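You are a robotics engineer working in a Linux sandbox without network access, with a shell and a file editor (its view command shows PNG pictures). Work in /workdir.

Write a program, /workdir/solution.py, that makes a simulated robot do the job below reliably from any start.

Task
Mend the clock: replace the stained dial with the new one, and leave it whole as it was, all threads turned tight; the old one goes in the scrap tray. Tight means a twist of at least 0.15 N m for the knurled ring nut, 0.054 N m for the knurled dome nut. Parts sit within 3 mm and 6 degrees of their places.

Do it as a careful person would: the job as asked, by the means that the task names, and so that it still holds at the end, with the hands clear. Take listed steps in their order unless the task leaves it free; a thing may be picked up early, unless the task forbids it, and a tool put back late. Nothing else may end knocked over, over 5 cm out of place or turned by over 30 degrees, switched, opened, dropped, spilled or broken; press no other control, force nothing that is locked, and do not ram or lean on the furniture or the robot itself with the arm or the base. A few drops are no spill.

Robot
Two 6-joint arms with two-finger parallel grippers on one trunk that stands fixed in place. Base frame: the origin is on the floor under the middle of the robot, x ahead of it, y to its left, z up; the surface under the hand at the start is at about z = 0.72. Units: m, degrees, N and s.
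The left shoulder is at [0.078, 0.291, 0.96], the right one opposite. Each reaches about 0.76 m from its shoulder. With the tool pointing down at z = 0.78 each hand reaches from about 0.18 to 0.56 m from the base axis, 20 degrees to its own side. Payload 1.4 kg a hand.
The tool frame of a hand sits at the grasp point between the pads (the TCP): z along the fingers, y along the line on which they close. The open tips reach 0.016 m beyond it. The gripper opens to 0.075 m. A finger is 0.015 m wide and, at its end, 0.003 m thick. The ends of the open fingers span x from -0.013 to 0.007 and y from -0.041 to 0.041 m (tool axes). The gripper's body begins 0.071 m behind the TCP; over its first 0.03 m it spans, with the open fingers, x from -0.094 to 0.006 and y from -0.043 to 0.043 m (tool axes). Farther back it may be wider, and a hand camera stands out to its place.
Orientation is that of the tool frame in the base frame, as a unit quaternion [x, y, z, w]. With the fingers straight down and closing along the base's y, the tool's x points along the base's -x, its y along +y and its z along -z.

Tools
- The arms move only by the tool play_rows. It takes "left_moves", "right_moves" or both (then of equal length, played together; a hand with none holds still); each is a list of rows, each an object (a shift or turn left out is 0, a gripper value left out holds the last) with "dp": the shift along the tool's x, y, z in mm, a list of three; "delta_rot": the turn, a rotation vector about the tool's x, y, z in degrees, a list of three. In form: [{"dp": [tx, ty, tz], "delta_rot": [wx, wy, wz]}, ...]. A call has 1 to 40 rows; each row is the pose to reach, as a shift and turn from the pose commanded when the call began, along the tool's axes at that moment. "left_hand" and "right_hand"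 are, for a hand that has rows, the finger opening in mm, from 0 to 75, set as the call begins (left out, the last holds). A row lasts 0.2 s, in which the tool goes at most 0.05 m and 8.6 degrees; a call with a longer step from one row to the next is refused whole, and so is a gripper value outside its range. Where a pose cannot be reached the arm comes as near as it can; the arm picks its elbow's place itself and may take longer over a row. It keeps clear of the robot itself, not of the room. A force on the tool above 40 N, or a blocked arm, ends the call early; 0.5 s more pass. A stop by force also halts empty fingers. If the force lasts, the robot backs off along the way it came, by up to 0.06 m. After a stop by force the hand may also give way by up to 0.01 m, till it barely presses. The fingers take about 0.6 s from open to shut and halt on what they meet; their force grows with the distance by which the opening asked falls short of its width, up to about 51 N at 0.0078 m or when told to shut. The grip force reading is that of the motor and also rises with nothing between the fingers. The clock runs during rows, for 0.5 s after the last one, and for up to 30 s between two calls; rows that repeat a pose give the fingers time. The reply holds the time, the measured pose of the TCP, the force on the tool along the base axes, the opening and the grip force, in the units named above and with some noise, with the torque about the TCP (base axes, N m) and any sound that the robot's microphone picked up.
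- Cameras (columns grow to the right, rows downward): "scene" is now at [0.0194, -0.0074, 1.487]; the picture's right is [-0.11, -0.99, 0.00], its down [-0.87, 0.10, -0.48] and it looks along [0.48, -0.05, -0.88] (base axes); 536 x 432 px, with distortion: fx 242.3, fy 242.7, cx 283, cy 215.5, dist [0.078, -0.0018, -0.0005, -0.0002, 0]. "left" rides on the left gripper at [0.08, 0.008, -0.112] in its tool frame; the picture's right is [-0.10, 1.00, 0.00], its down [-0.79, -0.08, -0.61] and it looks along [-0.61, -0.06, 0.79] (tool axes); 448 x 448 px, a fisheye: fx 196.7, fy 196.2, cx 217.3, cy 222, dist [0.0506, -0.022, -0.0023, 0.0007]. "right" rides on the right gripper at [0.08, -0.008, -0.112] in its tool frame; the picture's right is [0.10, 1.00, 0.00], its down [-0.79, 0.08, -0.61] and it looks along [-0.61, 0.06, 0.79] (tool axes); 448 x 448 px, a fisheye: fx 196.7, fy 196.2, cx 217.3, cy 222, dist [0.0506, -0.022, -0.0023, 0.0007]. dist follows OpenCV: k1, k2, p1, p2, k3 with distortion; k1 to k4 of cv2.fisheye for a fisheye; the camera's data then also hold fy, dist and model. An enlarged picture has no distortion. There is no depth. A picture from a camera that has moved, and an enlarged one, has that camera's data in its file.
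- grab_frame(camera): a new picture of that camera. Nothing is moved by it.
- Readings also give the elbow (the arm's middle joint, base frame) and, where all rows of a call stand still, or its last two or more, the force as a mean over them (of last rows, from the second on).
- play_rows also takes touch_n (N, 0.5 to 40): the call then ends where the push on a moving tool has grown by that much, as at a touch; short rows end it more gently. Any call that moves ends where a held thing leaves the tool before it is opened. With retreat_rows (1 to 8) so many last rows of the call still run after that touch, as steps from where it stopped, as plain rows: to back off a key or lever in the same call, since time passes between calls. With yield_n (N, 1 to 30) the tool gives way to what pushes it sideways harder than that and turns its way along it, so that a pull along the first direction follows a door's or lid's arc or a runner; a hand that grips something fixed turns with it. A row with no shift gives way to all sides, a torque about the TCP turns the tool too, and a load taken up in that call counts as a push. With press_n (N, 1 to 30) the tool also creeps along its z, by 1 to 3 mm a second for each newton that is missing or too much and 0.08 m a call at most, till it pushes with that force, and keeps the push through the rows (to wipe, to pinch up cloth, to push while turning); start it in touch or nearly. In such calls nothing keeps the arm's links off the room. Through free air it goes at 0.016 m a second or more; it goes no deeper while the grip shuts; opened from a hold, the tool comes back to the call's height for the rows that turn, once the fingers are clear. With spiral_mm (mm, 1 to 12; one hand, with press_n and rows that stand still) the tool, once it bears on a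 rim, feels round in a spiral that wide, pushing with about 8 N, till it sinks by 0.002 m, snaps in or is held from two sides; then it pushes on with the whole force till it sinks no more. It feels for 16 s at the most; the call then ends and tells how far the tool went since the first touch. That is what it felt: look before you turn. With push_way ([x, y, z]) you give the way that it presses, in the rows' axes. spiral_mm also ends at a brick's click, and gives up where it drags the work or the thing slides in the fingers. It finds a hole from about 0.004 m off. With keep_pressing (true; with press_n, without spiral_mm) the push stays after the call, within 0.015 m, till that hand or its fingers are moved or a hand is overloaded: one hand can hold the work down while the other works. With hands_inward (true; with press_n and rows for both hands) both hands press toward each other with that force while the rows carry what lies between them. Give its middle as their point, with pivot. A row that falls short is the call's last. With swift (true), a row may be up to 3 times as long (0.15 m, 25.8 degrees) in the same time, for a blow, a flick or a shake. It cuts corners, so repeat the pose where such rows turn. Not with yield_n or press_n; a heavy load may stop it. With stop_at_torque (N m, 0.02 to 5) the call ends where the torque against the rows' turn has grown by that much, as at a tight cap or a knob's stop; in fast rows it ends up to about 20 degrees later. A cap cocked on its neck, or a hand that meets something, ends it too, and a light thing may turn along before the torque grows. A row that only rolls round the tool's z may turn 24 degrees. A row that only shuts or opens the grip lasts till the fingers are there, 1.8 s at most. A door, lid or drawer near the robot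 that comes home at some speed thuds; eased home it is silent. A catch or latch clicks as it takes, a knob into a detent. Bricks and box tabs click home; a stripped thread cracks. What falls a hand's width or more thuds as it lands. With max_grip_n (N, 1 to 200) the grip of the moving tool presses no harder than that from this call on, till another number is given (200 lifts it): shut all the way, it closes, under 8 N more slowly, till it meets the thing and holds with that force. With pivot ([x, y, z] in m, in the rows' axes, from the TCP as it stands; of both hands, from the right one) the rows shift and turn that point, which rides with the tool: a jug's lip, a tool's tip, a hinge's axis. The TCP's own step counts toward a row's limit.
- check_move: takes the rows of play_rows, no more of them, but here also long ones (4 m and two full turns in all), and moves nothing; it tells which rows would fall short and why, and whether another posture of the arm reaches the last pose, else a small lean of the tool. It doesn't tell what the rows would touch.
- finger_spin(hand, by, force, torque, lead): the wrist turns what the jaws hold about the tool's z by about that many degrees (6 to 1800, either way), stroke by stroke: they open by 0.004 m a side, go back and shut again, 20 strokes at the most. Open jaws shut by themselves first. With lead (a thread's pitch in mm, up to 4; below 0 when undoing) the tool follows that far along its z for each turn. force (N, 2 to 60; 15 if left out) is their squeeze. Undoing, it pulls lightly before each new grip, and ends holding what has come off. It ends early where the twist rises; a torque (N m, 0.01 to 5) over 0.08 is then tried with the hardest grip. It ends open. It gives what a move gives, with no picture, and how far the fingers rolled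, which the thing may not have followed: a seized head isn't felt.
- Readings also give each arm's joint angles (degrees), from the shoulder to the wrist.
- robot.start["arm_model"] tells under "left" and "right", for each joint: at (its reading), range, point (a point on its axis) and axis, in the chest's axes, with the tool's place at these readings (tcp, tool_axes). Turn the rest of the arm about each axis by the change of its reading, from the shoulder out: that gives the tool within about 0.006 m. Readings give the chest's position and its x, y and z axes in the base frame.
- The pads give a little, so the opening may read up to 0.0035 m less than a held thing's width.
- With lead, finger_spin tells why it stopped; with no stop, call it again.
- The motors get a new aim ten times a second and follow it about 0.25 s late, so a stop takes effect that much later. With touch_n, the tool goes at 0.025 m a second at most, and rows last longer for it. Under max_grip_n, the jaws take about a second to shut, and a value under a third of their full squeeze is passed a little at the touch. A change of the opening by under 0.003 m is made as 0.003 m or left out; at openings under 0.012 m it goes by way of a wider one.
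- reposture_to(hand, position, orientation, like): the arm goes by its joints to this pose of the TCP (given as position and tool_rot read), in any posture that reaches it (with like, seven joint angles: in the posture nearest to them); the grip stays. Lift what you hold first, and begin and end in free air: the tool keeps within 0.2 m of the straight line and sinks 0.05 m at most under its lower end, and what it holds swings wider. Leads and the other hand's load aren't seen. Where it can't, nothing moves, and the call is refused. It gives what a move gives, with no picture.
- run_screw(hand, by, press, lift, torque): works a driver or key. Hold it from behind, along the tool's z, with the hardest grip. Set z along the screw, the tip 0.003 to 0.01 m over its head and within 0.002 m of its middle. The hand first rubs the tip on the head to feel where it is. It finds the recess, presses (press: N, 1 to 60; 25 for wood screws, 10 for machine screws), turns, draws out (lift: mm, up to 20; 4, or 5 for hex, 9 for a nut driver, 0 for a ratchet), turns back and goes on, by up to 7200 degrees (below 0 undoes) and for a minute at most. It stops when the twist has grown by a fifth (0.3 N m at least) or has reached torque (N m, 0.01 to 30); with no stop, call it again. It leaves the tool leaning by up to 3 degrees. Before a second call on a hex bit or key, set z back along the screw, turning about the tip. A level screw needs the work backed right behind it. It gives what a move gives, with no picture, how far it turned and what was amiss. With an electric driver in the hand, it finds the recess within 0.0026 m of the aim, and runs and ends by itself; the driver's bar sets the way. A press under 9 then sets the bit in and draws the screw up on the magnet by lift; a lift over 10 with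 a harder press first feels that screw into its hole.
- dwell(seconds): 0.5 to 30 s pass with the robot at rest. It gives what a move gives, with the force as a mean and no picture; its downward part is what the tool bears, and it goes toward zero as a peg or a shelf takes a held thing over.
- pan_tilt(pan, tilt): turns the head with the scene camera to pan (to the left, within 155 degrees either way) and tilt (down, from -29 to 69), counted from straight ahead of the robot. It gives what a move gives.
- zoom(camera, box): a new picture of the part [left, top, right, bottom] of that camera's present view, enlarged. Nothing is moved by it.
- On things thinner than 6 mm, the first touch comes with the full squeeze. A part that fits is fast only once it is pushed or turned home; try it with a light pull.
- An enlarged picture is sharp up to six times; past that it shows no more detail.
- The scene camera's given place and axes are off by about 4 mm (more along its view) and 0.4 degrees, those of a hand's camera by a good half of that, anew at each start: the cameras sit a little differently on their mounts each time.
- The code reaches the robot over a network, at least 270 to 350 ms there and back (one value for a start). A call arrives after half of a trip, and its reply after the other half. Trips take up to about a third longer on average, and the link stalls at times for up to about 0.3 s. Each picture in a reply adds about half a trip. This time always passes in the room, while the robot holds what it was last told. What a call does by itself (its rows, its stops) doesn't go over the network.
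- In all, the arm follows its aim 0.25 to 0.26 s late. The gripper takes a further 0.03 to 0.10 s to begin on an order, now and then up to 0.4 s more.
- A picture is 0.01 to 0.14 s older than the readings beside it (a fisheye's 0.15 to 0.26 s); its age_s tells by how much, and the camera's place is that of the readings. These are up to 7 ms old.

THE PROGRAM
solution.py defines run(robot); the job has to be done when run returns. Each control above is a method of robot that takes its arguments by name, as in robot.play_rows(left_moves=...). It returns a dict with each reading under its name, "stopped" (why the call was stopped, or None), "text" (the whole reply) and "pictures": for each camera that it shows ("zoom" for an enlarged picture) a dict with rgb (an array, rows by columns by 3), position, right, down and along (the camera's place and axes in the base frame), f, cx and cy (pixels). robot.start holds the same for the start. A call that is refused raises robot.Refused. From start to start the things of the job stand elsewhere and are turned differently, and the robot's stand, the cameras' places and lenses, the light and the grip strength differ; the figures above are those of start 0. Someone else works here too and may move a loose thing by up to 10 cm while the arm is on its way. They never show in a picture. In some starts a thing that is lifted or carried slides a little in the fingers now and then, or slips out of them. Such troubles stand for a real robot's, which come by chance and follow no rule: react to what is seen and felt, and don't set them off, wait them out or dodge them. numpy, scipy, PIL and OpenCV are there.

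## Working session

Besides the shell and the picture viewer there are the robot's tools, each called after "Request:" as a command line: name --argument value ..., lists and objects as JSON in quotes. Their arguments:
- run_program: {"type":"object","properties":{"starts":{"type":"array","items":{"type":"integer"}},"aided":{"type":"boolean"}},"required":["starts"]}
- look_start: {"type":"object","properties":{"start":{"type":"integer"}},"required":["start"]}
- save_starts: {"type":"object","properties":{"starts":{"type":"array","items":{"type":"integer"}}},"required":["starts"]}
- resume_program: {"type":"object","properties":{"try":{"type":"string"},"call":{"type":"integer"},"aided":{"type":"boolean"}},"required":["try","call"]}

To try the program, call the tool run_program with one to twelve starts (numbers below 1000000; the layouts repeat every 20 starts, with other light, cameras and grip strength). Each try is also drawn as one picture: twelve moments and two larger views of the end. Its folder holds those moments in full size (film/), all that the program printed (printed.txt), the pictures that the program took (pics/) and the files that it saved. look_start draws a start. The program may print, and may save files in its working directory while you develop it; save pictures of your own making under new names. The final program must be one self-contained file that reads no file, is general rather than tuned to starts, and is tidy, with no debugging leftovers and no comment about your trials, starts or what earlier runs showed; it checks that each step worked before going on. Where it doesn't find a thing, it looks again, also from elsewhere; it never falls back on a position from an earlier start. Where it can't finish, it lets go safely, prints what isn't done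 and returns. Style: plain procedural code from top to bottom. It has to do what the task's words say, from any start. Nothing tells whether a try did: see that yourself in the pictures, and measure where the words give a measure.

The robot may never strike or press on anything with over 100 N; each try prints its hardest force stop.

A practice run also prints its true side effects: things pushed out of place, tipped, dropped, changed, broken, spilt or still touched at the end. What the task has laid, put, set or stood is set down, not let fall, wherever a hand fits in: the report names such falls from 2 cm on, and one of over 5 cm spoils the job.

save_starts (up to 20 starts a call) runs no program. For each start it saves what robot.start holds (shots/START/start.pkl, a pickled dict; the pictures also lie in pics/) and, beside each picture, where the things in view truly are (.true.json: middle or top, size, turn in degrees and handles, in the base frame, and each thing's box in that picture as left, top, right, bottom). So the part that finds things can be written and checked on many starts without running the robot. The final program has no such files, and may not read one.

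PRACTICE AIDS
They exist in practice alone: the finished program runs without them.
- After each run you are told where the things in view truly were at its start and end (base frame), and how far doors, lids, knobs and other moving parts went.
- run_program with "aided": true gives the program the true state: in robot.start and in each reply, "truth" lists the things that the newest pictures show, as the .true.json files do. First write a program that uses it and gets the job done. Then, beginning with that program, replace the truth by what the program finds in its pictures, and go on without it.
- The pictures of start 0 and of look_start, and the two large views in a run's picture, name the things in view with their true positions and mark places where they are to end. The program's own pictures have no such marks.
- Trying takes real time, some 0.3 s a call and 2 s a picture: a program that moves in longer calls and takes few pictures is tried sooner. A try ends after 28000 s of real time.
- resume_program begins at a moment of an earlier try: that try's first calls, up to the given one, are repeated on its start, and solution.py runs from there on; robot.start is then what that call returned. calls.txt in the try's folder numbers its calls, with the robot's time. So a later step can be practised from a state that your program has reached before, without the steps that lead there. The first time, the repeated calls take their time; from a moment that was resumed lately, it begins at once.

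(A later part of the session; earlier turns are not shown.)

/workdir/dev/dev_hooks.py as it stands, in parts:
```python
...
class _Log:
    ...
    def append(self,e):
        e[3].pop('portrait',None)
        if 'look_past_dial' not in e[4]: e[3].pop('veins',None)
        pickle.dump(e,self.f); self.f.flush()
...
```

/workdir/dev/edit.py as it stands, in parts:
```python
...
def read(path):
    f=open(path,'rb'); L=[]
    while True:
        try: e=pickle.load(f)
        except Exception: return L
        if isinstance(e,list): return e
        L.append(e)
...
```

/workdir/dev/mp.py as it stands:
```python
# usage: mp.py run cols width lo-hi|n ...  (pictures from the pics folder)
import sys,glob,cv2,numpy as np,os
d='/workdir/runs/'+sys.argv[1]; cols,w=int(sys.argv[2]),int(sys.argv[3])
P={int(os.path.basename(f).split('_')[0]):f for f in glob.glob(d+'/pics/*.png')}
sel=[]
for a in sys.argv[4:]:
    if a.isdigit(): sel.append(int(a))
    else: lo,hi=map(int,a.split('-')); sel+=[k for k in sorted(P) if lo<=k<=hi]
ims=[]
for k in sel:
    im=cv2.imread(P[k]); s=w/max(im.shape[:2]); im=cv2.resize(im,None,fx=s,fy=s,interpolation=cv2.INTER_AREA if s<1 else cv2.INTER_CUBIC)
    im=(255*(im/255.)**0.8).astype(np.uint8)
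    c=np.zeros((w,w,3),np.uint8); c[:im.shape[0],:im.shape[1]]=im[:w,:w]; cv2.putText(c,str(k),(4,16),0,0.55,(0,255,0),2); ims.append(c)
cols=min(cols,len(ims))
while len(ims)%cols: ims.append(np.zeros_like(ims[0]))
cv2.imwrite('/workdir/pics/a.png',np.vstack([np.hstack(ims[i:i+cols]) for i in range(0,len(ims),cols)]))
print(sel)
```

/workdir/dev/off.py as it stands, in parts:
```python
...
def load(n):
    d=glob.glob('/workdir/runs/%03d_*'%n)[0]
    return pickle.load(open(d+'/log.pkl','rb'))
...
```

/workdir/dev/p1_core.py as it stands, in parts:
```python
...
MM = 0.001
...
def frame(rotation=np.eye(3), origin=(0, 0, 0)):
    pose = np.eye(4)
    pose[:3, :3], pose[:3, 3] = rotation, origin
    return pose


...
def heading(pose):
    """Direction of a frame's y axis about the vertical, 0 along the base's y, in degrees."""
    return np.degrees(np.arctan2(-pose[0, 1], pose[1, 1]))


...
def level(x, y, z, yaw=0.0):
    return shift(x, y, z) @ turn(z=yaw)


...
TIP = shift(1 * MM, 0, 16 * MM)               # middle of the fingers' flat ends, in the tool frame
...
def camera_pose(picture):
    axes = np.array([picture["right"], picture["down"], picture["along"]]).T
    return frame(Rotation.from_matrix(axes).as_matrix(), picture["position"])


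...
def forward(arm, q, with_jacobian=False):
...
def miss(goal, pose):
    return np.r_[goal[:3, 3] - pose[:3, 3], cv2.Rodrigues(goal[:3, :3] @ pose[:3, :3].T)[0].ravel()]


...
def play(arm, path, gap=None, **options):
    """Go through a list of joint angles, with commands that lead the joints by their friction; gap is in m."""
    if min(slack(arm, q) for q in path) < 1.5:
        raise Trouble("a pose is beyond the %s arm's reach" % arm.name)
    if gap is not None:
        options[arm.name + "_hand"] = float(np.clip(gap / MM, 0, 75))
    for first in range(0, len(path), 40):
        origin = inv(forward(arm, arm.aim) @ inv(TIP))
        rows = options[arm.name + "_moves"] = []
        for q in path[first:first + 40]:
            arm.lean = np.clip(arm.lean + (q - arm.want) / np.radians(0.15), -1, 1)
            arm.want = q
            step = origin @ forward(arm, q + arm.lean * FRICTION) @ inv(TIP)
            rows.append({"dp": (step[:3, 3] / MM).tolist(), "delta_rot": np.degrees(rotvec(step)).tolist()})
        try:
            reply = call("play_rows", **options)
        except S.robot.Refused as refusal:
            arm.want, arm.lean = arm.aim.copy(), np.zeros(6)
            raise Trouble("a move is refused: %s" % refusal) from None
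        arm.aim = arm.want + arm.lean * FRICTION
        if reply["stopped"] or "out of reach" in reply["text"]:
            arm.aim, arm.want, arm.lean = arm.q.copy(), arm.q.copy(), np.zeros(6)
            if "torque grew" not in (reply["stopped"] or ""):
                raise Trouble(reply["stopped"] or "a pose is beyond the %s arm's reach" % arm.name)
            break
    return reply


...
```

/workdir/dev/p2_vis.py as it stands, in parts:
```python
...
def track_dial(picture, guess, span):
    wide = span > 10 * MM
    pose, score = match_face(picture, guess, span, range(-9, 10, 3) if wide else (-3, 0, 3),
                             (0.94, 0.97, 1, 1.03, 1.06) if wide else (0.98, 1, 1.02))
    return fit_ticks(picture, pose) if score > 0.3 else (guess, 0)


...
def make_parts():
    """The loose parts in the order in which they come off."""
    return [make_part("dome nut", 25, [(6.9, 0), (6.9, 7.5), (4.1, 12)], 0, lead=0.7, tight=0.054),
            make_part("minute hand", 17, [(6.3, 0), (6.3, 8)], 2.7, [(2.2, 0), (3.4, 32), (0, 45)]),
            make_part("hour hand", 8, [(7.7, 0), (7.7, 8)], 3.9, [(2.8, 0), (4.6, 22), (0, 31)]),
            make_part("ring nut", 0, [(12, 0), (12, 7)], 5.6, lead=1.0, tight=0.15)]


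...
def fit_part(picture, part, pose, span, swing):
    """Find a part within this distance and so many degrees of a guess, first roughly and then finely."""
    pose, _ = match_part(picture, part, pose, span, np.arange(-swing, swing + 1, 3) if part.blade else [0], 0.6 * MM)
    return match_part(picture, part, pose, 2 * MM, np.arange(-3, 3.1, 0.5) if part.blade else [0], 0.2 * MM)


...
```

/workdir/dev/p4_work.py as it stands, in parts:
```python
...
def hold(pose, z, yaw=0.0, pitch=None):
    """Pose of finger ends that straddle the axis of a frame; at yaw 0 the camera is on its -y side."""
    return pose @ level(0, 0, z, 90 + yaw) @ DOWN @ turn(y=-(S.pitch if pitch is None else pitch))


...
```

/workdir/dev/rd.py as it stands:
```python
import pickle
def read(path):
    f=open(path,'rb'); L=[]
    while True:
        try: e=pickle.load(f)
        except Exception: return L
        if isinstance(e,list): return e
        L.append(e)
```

```bash
cd /workdir; python3 dev/mp.py 038_start103 6 250 560-651 698 700 714 725; cp pics/a.png pics/b.png;  python3 dev/mp.py 038_start106 5 300 392 395 402 450 452 454 512 516
```

```text
[560, 566, 571, 572, 574, 576, 578, 580, 582, 584, 586, 629, 631, 633, 643, 650, 651, 698, 700, 714, 725]
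[392, 395, 402, 450, 452, 454, 512, 516]
```

View /workdir/pics/b.png

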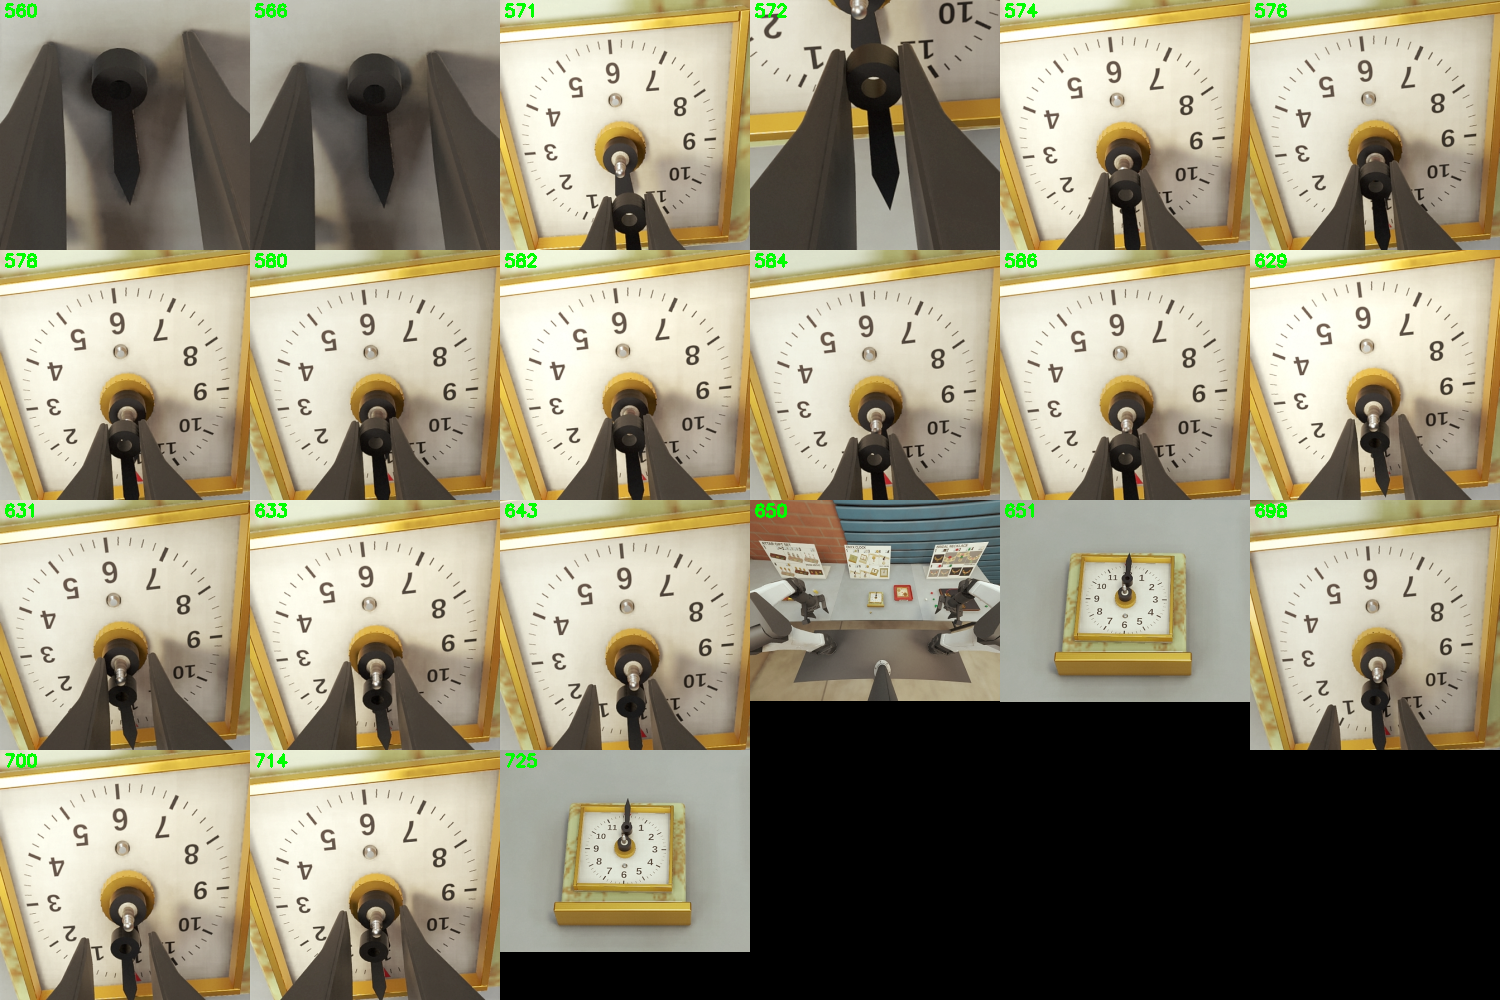

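View /workdir/pics/a.png

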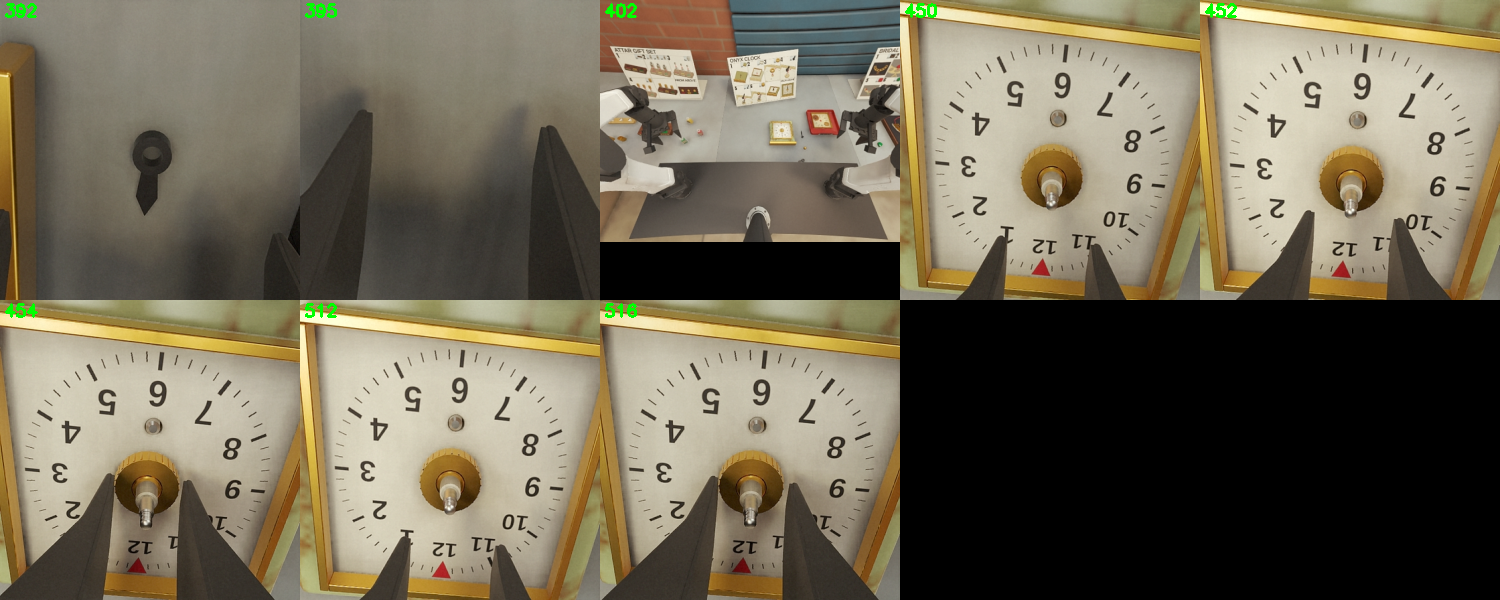

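```bash
cd /workdir/dev; cat >> off.py <<'E'
import json
def filepic(run,n):
    f=glob.glob('/workdir/runs/%s/pics/%03d_*.png'%(run,n) if isinstance(n,int) else '/workdir/runs/%s/pics/%s.png'%(run,n))[0]
    p=json.load(open(f[:-3]+'json')); p['rgb']=cv2.imread(f)[...,::-1].copy(); return p
E
cat > t6.py <<'E'
from off import *
run='038_start104'
print(json.load(open('/workdir/runs/%s/pics/000_left.json'%run)))
eye=inv(TIP)@frame(Rotation.from_matrix(np.array([[-0.10,1,0],[-0.79,-0.08,-0.61],[-0.61,-0.06,0.79]]).T).as_matrix(),[0.08,0.008,-0.112])
dial=level(0.275,0.202,0.723,134)
for n in [265,267,269,271,273,275,277,279,281,284,286,288,299,301,303,305,307,309,311,313,315,317,320]:
    p=filepic(run,n); C=camera_pose(p)
    pose,t=track_dial(p,inv(C)@dial,30*MM)
    tip=dial@inv(pose)@inv(eye); rd_=C@inv(eye)
    print(n,t,'true tip',(inv(dial)@tip)[:3,3]/MM,'axis',np.degrees(tip[:2,2]),'read',(inv(dial)@rd_)[:3,3]/MM,np.degrees(rd_[:2,2]))
for n in [324,327,328,330,332,334]:
    C=camera_pose(filepic(run,n)); rd_=C@inv(eye); print(n,rd_[:3,3]*1000,np.degrees(rd_[:2,2]),heading(rd_))
E
python3 t6.py
```

```text
{'position': [0.1833, 0.0772, 1.0813], 'right': [0.1017, 0.9948, 0.0032], 'down': [0.7811, -0.0819, 0.6189], 'along': [0.616, -0.0604, -0.7854], 'f': 196.7, 'cx': 217.3, 'cy': 222.0, 'fy': 196.2, 'dist': [0.0506, -0.022, -0.0023, 0.0007], 'model': 'fisheye', 'age_s': 0.173}
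265 58 true tip [-58.31   0.83  75.13] axis [ 0.69 -0.56] read [-57.89   2.86  66.64] [-1.55 -2.36]
267 49 true tip [-50.61   1.02  16.04] axis [-0.16  0.03] read [-49.55   2.52   7.66] [-2.38 -1.85]
269 46 true tip [-50.25   0.2    4.11] axis [-0.44  0.03] read [-49.04   1.87  -4.45] [-2.7  -1.86]
271 44 true tip [-52.12  -0.56   4.11] axis [0.   0.01] read [-51.3    0.88  -4.37] [-2.24 -1.89]
273 43 true tip [-54.21  -0.94   4.09] axis [-0.01  0.  ] read [-53.34   0.47  -4.42] [-2.26 -1.93]
275 44 true tip [-54.21  -0.96   4.11] axis [-0.07 -0.03] read [-53.37   0.34  -4.42] [-2.33 -1.95]
277 43 true tip [-54.24  -0.96   4.1 ] axis [-0.05 -0.02] read [-53.46   0.2   -4.56] [-2.34 -2.  ]
279 43 true tip [-54.26  -0.99   4.15] axis [-0.02  0.  ] read [-53.53   0.09  -4.69] [-2.33 -1.98]
281 43 true tip [-54.23  -0.95   4.1 ] axis [-0.03 -0.01] read [-53.38   0.05  -4.9 ] [-2.33 -1.96]
284 43 true tip [-54.28  -0.96   4.08] axis [-0.1  0.1] read [-53.63  -0.34  -5.09] [-2.42 -1.85]
286 44 true tip [-54.29  -0.96   3.82] axis [-0.07  0.07] read [-53.96  -1.27  -5.6 ] [-2.52 -1.72]
288 44 true tip [-54.3   -0.94   3.79] axis [-0.01  0.15] read [-54.27  -2.16  -5.54] [-2.44 -1.66]
299 53 true tip [-52.72  -3.16  55.79] axis [-0.87 -0.93] read [-53.89  -5.5   47.58] [-3.01 -2.79]
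301 46 true tip [-50.8   -0.59   4.09] axis [-0.57 -0.51] read [-51.96  -3.15  -4.1 ] [-2.68 -2.39]
303 46 true tip [-50.91  -0.48   3.94] axis [0.12 0.54] read [-51.49  -3.93  -5.37] [-2.17 -1.44]
305 46 true tip [-50.96  -0.55   3.6 ] axis [-0.16  0.64] read [-51.88  -4.62  -6.03] [-2.65 -1.28]
307 46 true tip [-51.04  -0.58   3.5 ] axis [-0.48  0.75] read [-52.28  -5.34  -6.23] [-2.97 -1.18]
309 45 true tip [-51.02  -0.56   3.48] axis [-0.48  0.7 ] read [-52.68  -6.3   -6.5 ] [-2.94 -1.26]
311 46 true tip [-51.03  -0.57   3.51] axis [-0.39  0.6 ] read [-53.35  -7.14  -6.45] [-2.91 -1.35]
313 46 true tip [-51.03  -0.57   3.47] axis [-0.62  0.51] read [-52.82  -7.67  -7.73] [-3.28 -1.32]
315 46 true tip [-51.07  -0.57   3.53] axis [-0.31  0.6 ] read [-52.93  -8.63  -8.01] [-3.07 -1.18]
317 46 true tip [-51.1   -0.55   3.5 ] axis [-0.27  0.63] read [-52.63  -9.61  -9.26] [-3.22 -1.03]
320 46 true tip [-51.1   -0.55   3.48] axis [-0.22  0.78] read [-53.13 -10.49  -9.31] [-3.19 -0.9 ]
324 [327.94 167.42 759.35] [-1.68 -4.61] -137.46386618375467
327 [313.48 -11.55 783.68] [-6.33 -0.35] -2.3888609383710673
328 [313.49 -11.55 783.68] [-6.32 -0.35] -2.388626563425475
330 [320.44 -11.9  789.43] [-7.2   2.86] -2.6103764759325503
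332 [331.4  -12.45 792.24] [-7.56  4.23] -2.973990877614284
334 [350.01 -27.31 792.86] [-5.96  3.19] -3.053554313123027
```

```bash
cd /workdir/dev; cat > t7.py <<'E'
from off import *
run='038_start103'
eye=inv(TIP)@frame(Rotation.from_matrix(np.array([[-0.10,1,0],[-0.79,-0.08,-0.61],[-0.61,-0.06,0.79]]).T).as_matrix(),[0.08,0.008,-0.112])
dial=level(0.47,0.059,0.753,-90.5)
part=make_parts()[1]
p=filepic(run,572)
held0=inv(hold(np.eye(4),0,0,0))
f,sc=fit_part(p,part,inv(eye)@held0,10*MM,15); print(sc,(eye@f)[:3,3]/MM)
for n in [525,528,549,571,574,576,578,580,582,584,586,629,631,633,643]:
    p=filepic(run,n); C=camera_pose(p)
    pose,t=track_dial(p,inv(C)@dial,30*MM)
    tip=dial@inv(pose)@inv(eye); rd_=C@inv(eye)
    print(n,t,'true tip',(inv(dial)@tip)[:3,3]/MM,'axis',np.degrees(tip[:2,2]),'read',(inv(dial)@rd_)[:3,3]/MM,np.degrees(rd_[:2,2]),'part',(inv(pose)@f)[:3,3]/MM)
E
python3 t7.py; cd ..; awk '$1>=495 && $1<=600' runs/038_start103/calls.txt | tr '\n' ';' | sed 's/play_rows/p/g; s/ s / /g'; python3 dev/mp.py 038_start103 3 480 566 572 580 584 586 629
```

```text
0.6474593877792358 [0.85 1.93 0.  ]
525 48 true tip [ 7.37 -4.89 57.03] axis [-0.11  0.24] read [13.79 -5.09 59.35] [ 2.88 -2.  ] part [ 5.46 -5.77 57.04]
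528 47 true tip [ 0.74  0.17 34.25] axis [ 0.07 -0.06] read [ 8.1  -0.77 35.49] [ 3.06 -2.29] part [-1.2  -0.65 34.25]
549 49 true tip [ 1.92 -1.47 37.46] axis [-0.39 -0.05] read [ 8.73 -2.29 40.38] [ 2.81 -2.17] part [ 0.   -2.35 37.46]
571 49 true tip [-2.07 -0.16 59.86] axis [0.08 0.35] read [ 6.64 -1.23 62.29] [ 3.07 -1.85] part [-3.98 -1.06 59.87]
574 48 true tip [ 0.72 -0.21 34.31] axis [-0.45  0.19] read [10.28 -1.69 35.92] [ 2.61 -2.02] part [-1.21 -1.05 34.32]
576 48 true tip [ 1.34 -1.56 30.91] axis [-0.55  0.15] read [11.27 -3.68 32.61] [ 2.52 -2.07] part [-0.6  -2.39 30.92]
578 47 true tip [ 2.84  0.32 31.77] axis [ 0.   -0.15] read [12.55 -1.41 33.4 ] [ 3.06 -2.39] part [ 0.9  -0.51 31.77]
580 47 true tip [ 2.35 -0.67 31.7 ] axis [-0.21 -0.05] read [11.35 -2.42 33.52] [ 2.82 -2.29] part [ 0.41 -1.49 31.7 ]
582 48 true tip [ 1.74 -1.64 31.51] axis [-0.39  0.07] read [ 9.27 -2.52 33.63] [ 2.64 -2.17] part [-0.2  -2.46 31.52]
584 49 true tip [ 2.5   2.04 39.55] axis [ 0.25 -0.3 ] read [ 9.6   1.96 41.3 ] [ 3.36 -2.52] part [ 0.56  1.21 39.54]
586 49 true tip [ 2.5   3.46 37.3 ] axis [ 0.24 -0.27] read [ 9.48  4.12 39.2 ] [ 3.38 -2.44] part [ 0.56  2.63 37.29]
629 49 true tip [ 0.28  5.28 23.55] axis [ 0.92 -0.16] read [ 8.33  3.9  24.7 ] [ 3.93 -2.38] part [-1.65  4.45 23.53]
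631 46 true tip [-1.58  0.11 20.14] axis [-0.36  0.28] read [ 8.31 -2.77 21.41] [ 2.62 -1.91] part [-3.52 -0.72 20.16]
633 47 true tip [ 2.7   0.63 18.56] axis [ 0.02 -0.14] read [13.09 -2.1  19.76] [ 3.02 -2.41] part [ 0.76 -0.2  18.56]
643 49 true tip [ 5.83 -0.6  37.4 ] axis [ 0.12 -0.09] read [12.97 -1.31 40.67] [ 3.2  -2.33] part [ 3.9  -1.45 37.39]
495 1056.9 p;496 1058.9 p;497 1059.2 zoom;498 1059.9 zoom;499 1061.3 p;500 1064.2 p;501 1064.5 zoom;502 1066.7 p;503 1068.3 p;504 1068.7 zoom;505 1071.8 p;506 1073.1 p;507 1075.1 p;508 1075.5 zoom;509 1077.8 p;510 1079.7 p;511 1081.0 p;512 1083.0 p;513 1083.3 zoom;514 1086.5 p;515 1088.3 p;516 1090.6 p;517 1093.4 p;518 1093.8 zoom;519 1094.4 zoom;520 1097.3 p;521 1097.6 zoom;522 1099.7 p;523 1100.1 zoom;524 1102.1 p;525 1102.4 zoom;526 1104.4 p;527 1104.7 zoom;528 1106.8 p;529 1107.1 zoom;530 1109.1 p;531 1109.5 zoom;532 1111.6 p;533 1111.9 zoom;534 1113.5 p;535 1115.0 p;536 1117.3 p;537 1119.8 p;538 1122.6 p;539 1125.5 p;540 1128.3 p;541 1131.2 p;542 1134.1 p;543 1136.9 p;544 1139.8 p;545 1142.8 p;546 1145.8 p;547 1148.6 p;548 1151.5 p;549 1154.3 p;550 1157.3 p;551 1160.1 p;552 1163.2 p;553 1166.5 p;554 1169.6 p;555 1171.2 p;556 1173.3 p;557 1175.8 p;558 1178.6 p;559 1181.4 p;560 1183.1 p;561 1184.3 p;562 1185.3 p;563 1187.5 p;564 1190.0 p;565 1191.4 p;566 1193.4 p;567 1195.5 p;568 1197.5 p;569 1199.6 p;570 1201.6 p;571 1207.3 p;572 1209.1 p;573 1211.5 p;574 1211.8 zoom;575 1213.9 p;576 1214.3 zoom;577 1216.3 p;578 1216.6 zoom;579 1219.1 p;580 1221.1 p;581 1223.1 p;582 1225.3 p;583 1227.3 p;584 1229.3 p;585 1234.9 p;586 1236.7 p;587 1238.5 p;588 1238.8 zoom;589 1241.2 p;590 1243.1 p;591 1244.1 p;592 1246.1 p;593 1247.8 p;594 1252.1 p;595 1252.5 grab_frame;596 1253.3 zoom;597 1254.1 grab_frame;598 1254.6 grab_frame;599 1255.0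 zoom;600 1255.7 zoom;[566, 572, 580, 584, 586, 629]
```

View /workdir/pics/a.png

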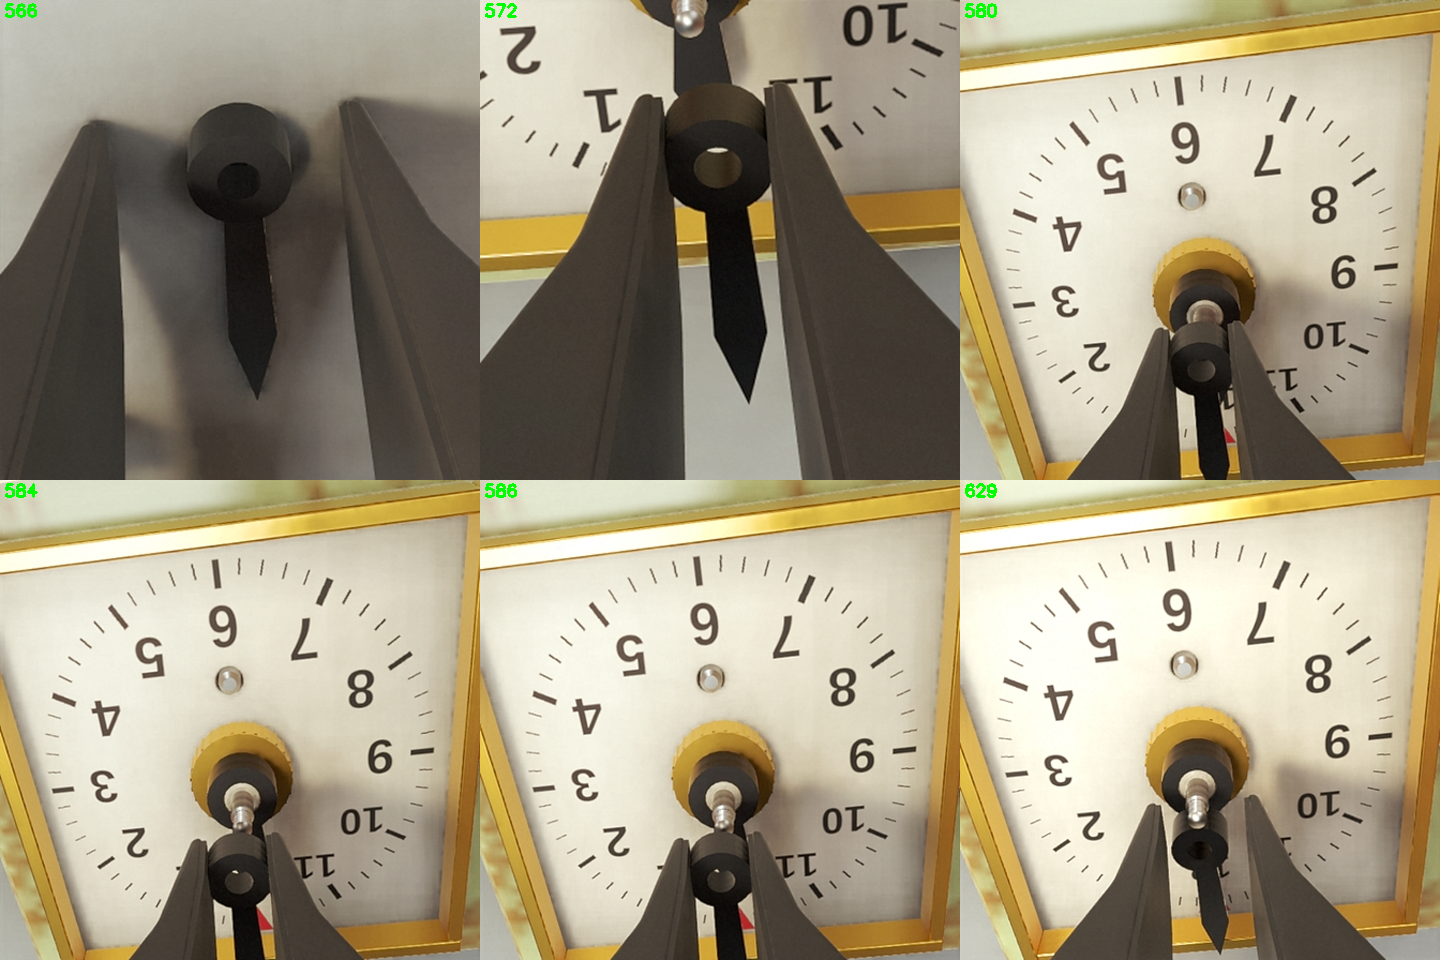

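```bash
cd /workdir/dev; cat > t8.py <<'E'
from off import *
import sys
# statistics of home hops and travel shortfalls
rows=[]
for d in sorted(glob.glob('/workdir/runs/%s_*'%sys.argv[1])):
    L=read(d+'/log.pkl'); out=[]
    for i,e in enumerate(L):
        if e[0]!='play_rows': continue
        hand='left' if 'left_moves' in e[1] else 'right'
        a=e[3]['arms'][hand]
        sh=miss(forward(a,a.want),forward(a,a.q))[:3]/MM
        out.append((d[-2:],e[3]['n'],tuple(e[4]),hand,sh,np.array(e[2][hand+'_force']),np.degrees(a.q[2]),a.held is not None))
    rows+=out; del L
pickle.dump(rows,open('/workdir/dev/rows_%s.pkl'%sys.argv[1],'wb'))
E
python3 t8.py 036; cat > t9.py <<'E'
import pickle,numpy as np,collections,sys
np.set_printoptions(precision=1,suppress=True,linewidth=200)
R=pickle.load(open('rows_%s.pkl'%sys.argv[1],'rb'))
G=collections.defaultdict(list)
for r in R:
    st=[s for s in r[2] if s not in('play','move','call','persist','main','run')]
    G['/'.join(st[-2:])].append(r)
for k,v in sorted(G.items()):
    sh=np.array([r[4] for r in v]); F=np.array([r[5] for r in v])
    print('%-30s %4d'%(k,len(v)),'side',np.percentile(np.hypot(sh[:,0],sh[:,1]),[50,90,100]),'low',np.percentile(sh[:,2],[0,5,50,95,100]),'Fz',np.percentile(F[:,2],[0,5,50,95,100]))
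E
python3 t9.py 036; for d in ../runs/036_*; do echo -n "${d##*t}: "; grep -a "^lower" $d/dbg.txt | awk '{if($1=="lowered"){printf "%d ",c; c=0} else c++} END{print ""}'; done
```

```text
come_over/travel                107 side [1.3 2.4 5.1] low [-4.6 -2.6  0.1  2.   2.8] Fz [-1.3 -1.1  0.   0.7  0.9]
dial_seated/travel               11 side [1.2 2.5 3.5] low [-3.4 -2.9 -0.9  0.4  0.5] Fz [-0.8 -0.8 -0.1  0.7  0.9]
fetch/land                      187 side [2.2 4.6 6.4] low [-8.9 -7.1 -4.2 -1.8 -0.5] Fz [ 1.   3.6  6.1 11.1 13.8]
fetch/rise                       44 side [2.1 3.8 5.6] low [-3.7 -3.  -0.6  1.2  2.2] Fz [-2.8 -2.4 -1.8 -0.8 -0.2]
fetch/travel                     46 side [2.  3.9 6.7] low [-4.5 -2.1 -0.3  1.9  2.8] Fz [-1.6 -1.4 -0.6  0.4  1.1]
fit_dial/rise                     4 side [1.3 6.8 9. ] low [0.1 0.2 3.4 9.  9.5] Fz [-2.2 -2.1 -1.5 -0.8 -0.7]
fit_dial/set_down                 8 side [ 1.6  9.4 11.6] low [-1.4 -0.8  4.9 11.1 11.1] Fz [-2.5 -2.1 -0.   1.3  1.3]
fit_dial/take_dial               46 side [ 1.5  3.9 11.3] low [-1.7 -0.8  1.3  8.6 21.4] Fz [-3.5 -3.  -1.4  1.7  1.9]
grip_part/fingers               321 side [0.7 1.3 5.3] low [-6.2 -4.3  0.4  1.7  3.5] Fz [-0.8 -0.2  1.4  3.3  4.6]
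hold_down/home                   20 side [1.6 2.8 3.3] low [-1.3 -1.1  0.6  2.5  2.7] Fz [-0.6  0.1  1.4  2.1  2.6]
hold_down/land                   22 side [3.  6.1 7.4] low [-12.8 -11.2  -6.1  -0.9   0. ] Fz [0.4 0.4 2.3 4.  4.7]
hold_down/press                  11 side [ 81.2  98.7 101.7] low [-125.8 -115.8  -90.5  -83.8  -81. ] Fz [21.2 21.3 22.5 24.2 25. ]
hold_down/travel                 11 side [1.3 1.9 2.5] low [0.6 0.6 1.1 1.5 1.5] Fz [0.1 0.2 0.6 1.2 1.3]
insert_dial/home                 22 side [1.2 2.6 3.8] low [-1.4 -0.7  1.4  8.9  9.7] Fz [-1.1 -0.6  0.3  1.3  3.1]
insert_dial/lower               161 side [ 1.8  7.4 14.1] low [-8.3 -7.2 -4.2  1.2  2.3] Fz [-0.8 -0.4  1.7  5.2  7.7]
insert_dial/press                11 side [1.3 2.5 3.3] low [-5.  -4.7 -3.4 -2.4 -2.2] Fz [-2.1 -1.8  0.6  1.8  2.3]
insert_dial/rise                 11 side [1.4 1.9 2.4] low [-3.2 -2.8 -1.3  0.8  1. ] Fz [-1.9 -1.8 -1.1 -0.3  0. ]
insert_dial/travel               11 side [1.5 2.3 2.8] low [-1.1 -0.3  1.3  4.6  5.6] Fz [-1.4 -1.3 -0.5  0.4  0.6]
land/press                      169 side [1.7 4.3 9.5] low [-13.9  -9.1  -3.8  -2.1  -1.6] Fz [-1.8 -0.7  0.8  3.5  8.9]
let_go/rise                       3 side [1.2 4.5 5.3] low [-0.6 -0.5  0.7  1.4  1.5] Fz [-1.9 -1.9 -1.7 -1.3 -1.3]
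loosen/home                      62 side [1.2 2.5 3.1] low [-2.9 -1.7  0.2  2.2  3. ] Fz [-0.7  0.1  1.1  2.4  6. ]
loosen/swing                     23 side [1.1 2.4 3. ] low [-1.1 -1.   0.4  1.8  2.5] Fz [-1.8 -1.8 -0.9  0.3  0.3]
park/rise                        46 side [1.5 2.7 3.4] low [-3.5 -3.2 -1.2  0.4  0.7] Fz [-2.5 -2.4 -1.5 -0.7 -0.5]
park/set_down                    92 side [1.9 3.2 5.6] low [-3.9 -2.9 -0.5  1.5  2.4] Fz [-3.4 -2.2 -0.1  1.9  2.4]
pull/hold_down                   11 side [1.7 2.1 2.2] low [-0.7 -0.6  0.1  1.8  1.9] Fz [-0.7 -0.2  1.6  1.9  1.9]
pull/rise                        10 side [1.2 2.4 2.6] low [0.4 0.6 1.6 4.  4.6] Fz [-2.4 -2.1 -1.1 -0.4  0.1]
pull/tug                        213 side [1.  2.1 5.7] low [-6.1 -1.6  7.3 22.2 41. ] Fz [-19.6 -12.1  -5.9   1.9   4.7]
push_on/press                    44 side [11.2 19.4 26. ] low [-62.2 -51.1 -26.4 -16.  -12.4] Fz [ 7.6  8.5 13.4 19.9 22.8]
put_back/fetch                  189 side [2.3 4.4 7.9] low [-4.6 -2.4 -0.2  1.9  2.5] Fz [-3.4 -2.3 -0.6  1.9  3. ]
put_back/push_on                 66 side [0.6 2.  4.2] low [-5.9 -3.4 -0.5  1.9  3.3] Fz [-5.3 -4.5 -2.2 -0.6  0.6]
put_on/home                     106 side [1.4 2.7 5.9] low [-3.5 -2.2  0.3  3.3  6.4] Fz [-1.  -0.1  0.8  1.7  2.1]
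put_on/lower                    416 side [ 1.8  5.5 12.4] low [-7.4 -6.7 -4.6  0.8  3.1] Fz [-0.6  0.4  2.8  6.2  7.9]
release/fingers                 152 side [1.4 3.2 9.5] low [-8.8 -5.4 -2.   2.   6. ] Fz [-2.  -1.4 -0.1  1.7  8. ]
rest/travel                     101 side [1.8 3.9 6.5] low [-4.  -2.7 -0.6  1.8  9.6] Fz [-1.5 -0.6  0.4  1.2  1.3]
scrap_dial/rise                  11 side [1.4 2.3 3.5] low [-1.8 -1.6 -0.9  0.6  0.7] Fz [-1.8 -1.8 -1.5 -0.4 -0.3]
scrap_dial/set_down              22 side [2.2 4.  4.4] low [-2.9 -2.6 -0.1  1.7  2.4] Fz [-2.2 -1.9 -0.2  1.   1.3]
scrap_dial/take_dial             33 side [1.1 1.9 2.3] low [-2.7 -2.2  0.9  2.2  2.5] Fz [-2.7 -2.4 -1.3  1.5  1.9]
screw_home/home                 233 side [1.2 2.4 3.6] low [-4.4 -3.3 -1.   1.2  2.8] Fz [-0.8 -0.1  1.   1.9  2.4]
screw_home/rise                  22 side [1.3 2.6 3.1] low [-0.4 -0.2  0.9  2.4  2.6] Fz [-2.1 -1.9 -1.4 -0.2 -0.1]
screw_home/swing                214 side [1.5 2.9 4.4] low [-3.1 -0.5  1.6  3.6  6.5] Fz [-0.7 -0.1  0.9  2.   4.8]
screw_home/turn_in              214 side [2.1 3.2 5.8] low [-2.6 -1.3  0.3  1.9  7.2] Fz [-3.5 -2.7 -0.2  1.6  2.8]
set_down/land                   118 side [ 2.   3.1 12.4] low [-9.3 -7.7 -4.  -0.6  3.2] Fz [ 0.7  1.6  4.3 10.  13.4]
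set_down/rise                    41 side [1.1 3.  8.8] low [-5.7 -2.9 -0.5  3.3 15. ] Fz [-2.5 -2.3 -1.5  0.2  1.1]
set_down/travel                  61 side [1.4 2.4 9.3] low [-3.3 -2.2 -0.3  2.  10.5] Fz [-1.9 -1.6 -0.7  0.3  0.5]
share_work/travel                13 side [1.  2.5 2.7] low [-1.1 -0.2  1.4  2.3  2.3] Fz [-0.2 -0.1  0.5  1.3  1.3]
start_thread/threaded            33 side [1.4 1.8 3.3] low [ 6.7  6.8  7.5 12.4 14.8] Fz [-9.2 -8.6 -6.  -4.4 -3. ]
start_thread/turn_in             22 side [2.3 3.1 3.6] low [-3.3 -3.2 -2.5 -0.9 -0.8] Fz [-1.  -0.8  1.   2.6  3.3]
take_dial/fingers                26 side [1.2 2.5 5.3] low [-3.8 -2.9  0.6  2.4  2.8] Fz [-1.1  0.3  2.   4.5  9.2]
take_dial/home                   60 side [1.2 3.1 5.2] low [-3.9 -3.6 -1.9  1.1  3.9] Fz [-0.2  0.4  1.4  6.2  7. ]
take_dial/travel                 27 side [2.1 3.8 4.4] low [-3.1 -2.8 -0.2  1.6  2.2] Fz [-1.2 -0.9  0.   0.9  1. ]
take_off/pull                    14 side [ 6.  20.2 30.5] low [-40.1 -30.9  -8.5  -7.   -6.3] Fz [-0.7 -0.6 -0.1  2.4  4.2]
take_off/unscrew                 23 side [1.1 2.6 3.2] low [-2.6 -1.2  1.2  2.1  4.1] Fz [-1.6 -0.8  1.2  1.9  2.2]
tighten/fingers                  22 side [0.3 0.4 0.6] low [-0.1 -0.1  0.1  0.1  0.2] Fz [-1.7 -1.4  0.9  2.8  3.1]
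tighten/turn_in                 129 side [1.4 2.8 3.5] low [-1.5 -1.2  0.5  2.2  4.1] Fz [-5.1 -2.9  0.   2.1  4. ]
tug/home                         65 side [1.2 2.3 2.8] low [-3.7 -2.6 -0.5  1.7  4.3] Fz [-0.3  0.3  1.1  1.9  2.2]
tug/rise                         17 side [0.9 1.9 2.1] low [-1.9 -1.8 -0.2  2.4  6.4] Fz [-2.6 -2.5 -1.6 -0.6 -0.4]
unscrew/home                    235 side [1.4 2.6 3.8] low [-5.4 -2.9 -0.8  1.4  4.8] Fz [-0.3  0.2  1.   2.   4.3]
unscrew/loosen                   23 side [1.6 2.3 2.8] low [-1.9 -0.8  0.   1.2  1.3] Fz [-1.9 -1.4  0.3  1.6  2. ]
unscrew/swing                   437 side [1.5 3.  4.8] low [-2.6 -0.8  2.3  4.7  7.4] Fz [-5.7 -3.3 -0.2  2.6  6. ]
unscrew/threaded                288 side [1.5 2.  4.3] low [-3.5 -0.6  7.8 10.9 13.4] Fz [-10.2  -8.5  -5.9  -1.5  -0.2]
17: 
21: 9 7 8 24 4 
24: 9 7 6 8 4 
26: 16 16 16 10 4 
27: 14 8 10 10 4 
28: 13 8 11 8 4 
29: 8 7 13 11 4 
31: 18 8 7 12 4 
32: 14 7 6 14 4 
33: 28 7 13 11 4 
34: 11 8 13 9 4 
36: 10 7 11 7 4 
```

```bash
cd /workdir/dev; for s in 21 26 32 33; do echo "== $s"; grep -a "^lower" ../runs/036_start$s/dbg.txt | python3 -c "
import sys,re
for l in sys.stdin:
    v=re.findall(r'\[([^\]]*)\]',l); F=[float(x) for x in v[2].split(',')]; o=v[3].split()
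    print('(%s,%s,%s|%.0f)'%(*o,F[2]),end='\n' if l.startswith('lowered') else ' ')
"; done
```

```text
== 21
(-0.9,-0.9,34.4|0) (-0.8,-1.2,27.2|1) (-1.7,-1.1,19.8|1) (-1.,-1.4,12.1|1) (-0.5,-0.8,5.2|1) (-0.2,-0.8,1.6|3) (-0.2,-0.7,1.5|5) (-1.1,1.2,2.3|5) (0.1,-2.2,1.8|3) (-1.3,1.2,2.4|1)
(-0.8,0.1,21.4|2) (-0.9,0.2,13.4|1) (-1.3,-0.2,5.7|1) (-1.5,0.2,1.8|2) (-1.4,0.4,1.6|6) (-0.1,-0.3,-0.1|4) (-1.,-2.2,0.2|3) (-0.6,-0.4,-0.2|2)
(-0.2,0.1,20.1|0) (-0.6,0.6,15.1|1) (-0.6,0.8,9.2|1) (-0.2,0.8,8.2|2) (-1.,-1.1,1.8|3) (-0.2,0.4,1.3|2) (-0.1,0.1,1.2|3) (-2.2,-1.1,1.4|2) (-0.3,0.2,1.9|1)
(-0.3,-0.9,12.1|2) (-0.2,-0.8,12.|3) (1.4,3.1,12.2|3) (-0.7,-0.3,12.4|4) (-1.,2.,12.2|3) (2.5,1.2,12.3|3) (-6.4,0.1,12.6|2) (3.1,4.4,12.4|4) (-2.8,-0.5,12.5|4) (1.4,4.,12.1|3) (0.4,-3.7,8.8|1) (1.6,-1.4,6.|0) (2.,-1.,6.|2) (-0.4,-1.9,6.|3) (2.8,0.,6.2|4) (-0.8,-2.1,6.4|6) (2.8,0.4,5.9|2) (-1.,-2.9,6.6|4) (2.,0.,6.1|3) (2.2,-2.2,5.2|1) (-0.3,-2.6,0.8|1) (2.,-1.,-0.3|1) (0.3,-2.1,-0.9|2) (3.,-0.8,-0.7|2) (0.7,-2.3,-0.6|1)
(-0.5,-0.6,0.3|3) (-0.6,-0.5,0.|6) (0.4,1.7,0.1|2) (-0.5,-0.9,0.1|3) (0.2,0.5,0.3|-0)
== 26
(0.6,0.,34.7|1) (0.3,-1.1,26.5|1) (0.5,-0.7,18.1|1) (0.4,-0.7,11.7|1) (0.,-0.9,10.7|7) (1.1,0.6,11.|5) (-0.2,-0.8,10.3|5) (-1.7,0.7,11.|4) (1.6,1.6,11.|4) (-5.2,-1.3,11.2|4) (-0.1,2.,10.7|6) (-3.6,-2.7,8.1|2) (-0.5,0.,1.1|2) (-0.5,-0.,0.7|5) (0.2,0.1,0.9|8) (-3.5,-1.8,0.9|6) (-0.4,-0.3,1.|1)
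(0.2,0.1,20.2|0) (0.5,0.4,12.7|1) (0.1,0.1,5.4|1) (0.4,0.1,1.5|3) (0.5,0.1,1.3|6) (-0.2,-1.5,1.4|7) (0.8,0.5,1.5|5) (0.,-2.5,1.1|8) (1.2,3.1,1.5|3) (0.7,-1.2,1.1|6) (0.2,2.3,1.4|4) (0.6,-0.5,1.3|7) (-0.6,-0.4,-1.4|6) (0.4,1.,-1.5|2) (0.2,-0.5,-1.5|5) (0.9,2.8,-1.5|5) (0.6,-0.1,-1.2|4)
(1.2,-1.,19.5|1) (0.8,0.4,11.9|1) (0.5,0.6,8.4|3) (0.5,0.6,8.3|5) (-1.3,-0.3,8.3|7) (0.5,1.4,8.4|3) (-1.6,0.,8.6|6) (-1.7,0.4,8.4|5) (1.7,0.4,8.3|5) (-4.5,-0.2,8.4|4) (1.7,1.2,8.1|3) (-3.8,-2.1,8.1|5) (0.3,0.5,3.6|3) (-2.4,-0.9,1.5|3) (0.,-0.,1.3|2) (-3.1,-1.3,1.2|6) (-0.8,-0.5,1.4|2)
(0.4,0.1,11.7|1) (-0.1,0.1,7.8|3) (-0.2,0.1,7.6|5) (1.8,0.8,7.6|6) (-1.5,-0.4,7.4|6) (2.1,0.5,3.4|2) (-0.2,-0.7,0.7|5) (-0.4,-0.8,0.5|6) (1.6,0.4,0.7|5) (-0.7,-0.9,-0.2|4) (1.1,0.1,-0.2|3)
(-0.1,0.2,-0.3|2) (0.1,0.2,-0.6|6) (-0.2,-0.2,-0.7|7) (0.9,2.8,-0.6|5) (0.1,0.1,-0.4|4)
== 32
(0.4,-0.2,31.6|-0) (1.4,-0.,24.|1) (0.7,0.2,16.5|2) (0.6,-0.5,10.8|0) (0.6,-0.4,3.1|1) (0.8,-0.5,1.7|2) (-0.8,1.5,1.6|4) (0.3,-1.1,2.3|5) (-1.4,0.8,3.1|3) (-1.6,0.9,2.8|3) (1.3,-2.3,4.|2) (-2.5,1.6,2.7|4) (2.,-2.3,2.6|4) (-2.6,1.4,1.3|3) (-0.4,-0.3,1.7|2)
(0.,0.1,22.|2) (-0.,-0.2,14.8|1) (-0.3,0.1,8.|1) (-0.1,0.,2.2|2) (-0.,0.,1.9|4) (-0.7,0.4,0.1|4) (-1.1,-0.5,-0.1|3) (-0.6,1.,-0.3|2)
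(1.,-2.2,18.8|1) (0.6,-0.7,10.8|1) (-0.1,-0.9,3.2|2) (-0.1,-0.8,1.4|4) (1.8,0.6,1.8|3) (-0.2,-1.6,1.7|3) (0.3,-1.1,2.|2)
(0.6,-0.4,11.9|1) (0.7,-0.7,8.4|3) (0.7,-0.6,8.4|4) (0.4,-0.3,8.4|4) (2.9,1.2,8.5|4) (-1.8,-0.9,8.4|4) (2.9,1.6,8.1|4) (-0.9,-2.1,4.2|1) (1.5,-0.1,1.8|3) (-0.7,-1.4,1.7|2) (2.5,0.7,1.6|2) (-0.4,-0.9,1.3|4) (2.,0.7,1.4|4) (-0.5,-1.5,1.5|6) (1.2,-0.8,1.6|2)
(-0.6,0.8,0.3|2) (-0.5,0.9,0.|5) (-0.6,0.5,-0.1|5) (0.1,3.,0.2|2) (-0.4,0.9,0.1|2)
== 33
(0.,0.3,33.3|-0) (0.5,0.9,28.2|-1) (0.6,-0.2,22.6|0) (0.7,-0.2,20.4|1) (-3.9,1.1,17.6|-0) (-1.7,-1.5,14.2|1) (-1.6,-1.3,13.7|2) (-1.3,-0.4,13.7|5) (-1.5,-2.2,13.4|2) (-2.1,1.3,13.2|2) (2.6,-5.9,13.2|2) (-1.5,1.5,13.5|3) (2.4,-1.7,13.5|3) (-4.1,0.6,13.3|4) (0.9,-0.6,13.3|3) (-0.9,-4.3,8.5|-1) (-1.8,-1.2,3.5|-0) (-1.3,-1.3,3.2|5) (-0.8,-0.6,4.3|1) (-0.8,-3.8,2.9|1) (-0.9,-0.1,3.3|2) (0.2,-3.7,2.6|3) (-1.8,0.,3.|4) (0.8,-3.7,2.8|3) (-2.,-1.,5.8|3) (-0.9,-1.2,2.7|3) (0.7,-4.2,5.9|2) (-1.8,-0.3,2.7|3) (-0.8,-1.3,3.5|1)
(-1.,-0.3,23.1|1) (-1.1,-0.5,16.3|1) (-0.5,-0.7,9.1|1) (-0.6,-1.1,2.3|0) (-0.4,-0.3,0.1|3) (0.1,1.4,0.3|3) (-0.9,-1.5,0.|2) (0.,1.,0.5|0)
(-1.,0.6,22.7|1) (-1.2,0.5,16.7|-0) (-0.8,-0.1,10.2|1) (-0.9,-0.1,8.3|3) (0.9,1.3,8.9|3) (-3.4,-1.3,8.6|3) (1.6,1.8,8.4|3) (-2.1,-2.1,8.9|0) (0.2,1.,8.4|3) (1.9,-1.3,3.5|-0) (-0.6,-1.2,1.5|2) (1.4,0.3,1.7|1) (-1.9,-1.5,2.|5) (0.2,-0.7,1.9|1)
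(-0.3,-0.1,12.3|1) (-0.8,0.,7.4|4) (-0.9,0.1,7.1|4) (1.3,1.5,7.7|3) (-2.2,0.,7.6|3) (2.3,1.5,7.|3) (-1.8,-1.4,7.2|4) (1.6,1.3,1.1|1) (-0.4,-0.,0.9|4) (1.8,0.7,-0.6|2) (-1.4,-1.4,-0.5|4) (1.2,0.7,0.1|2)
(0.3,2.1,1.8|4) (0.4,2.,1.6|6) (-0.6,-2.1,0.3|4) (0.4,1.5,0.3|3) (-0.9,-1.2,0.3|1)
```

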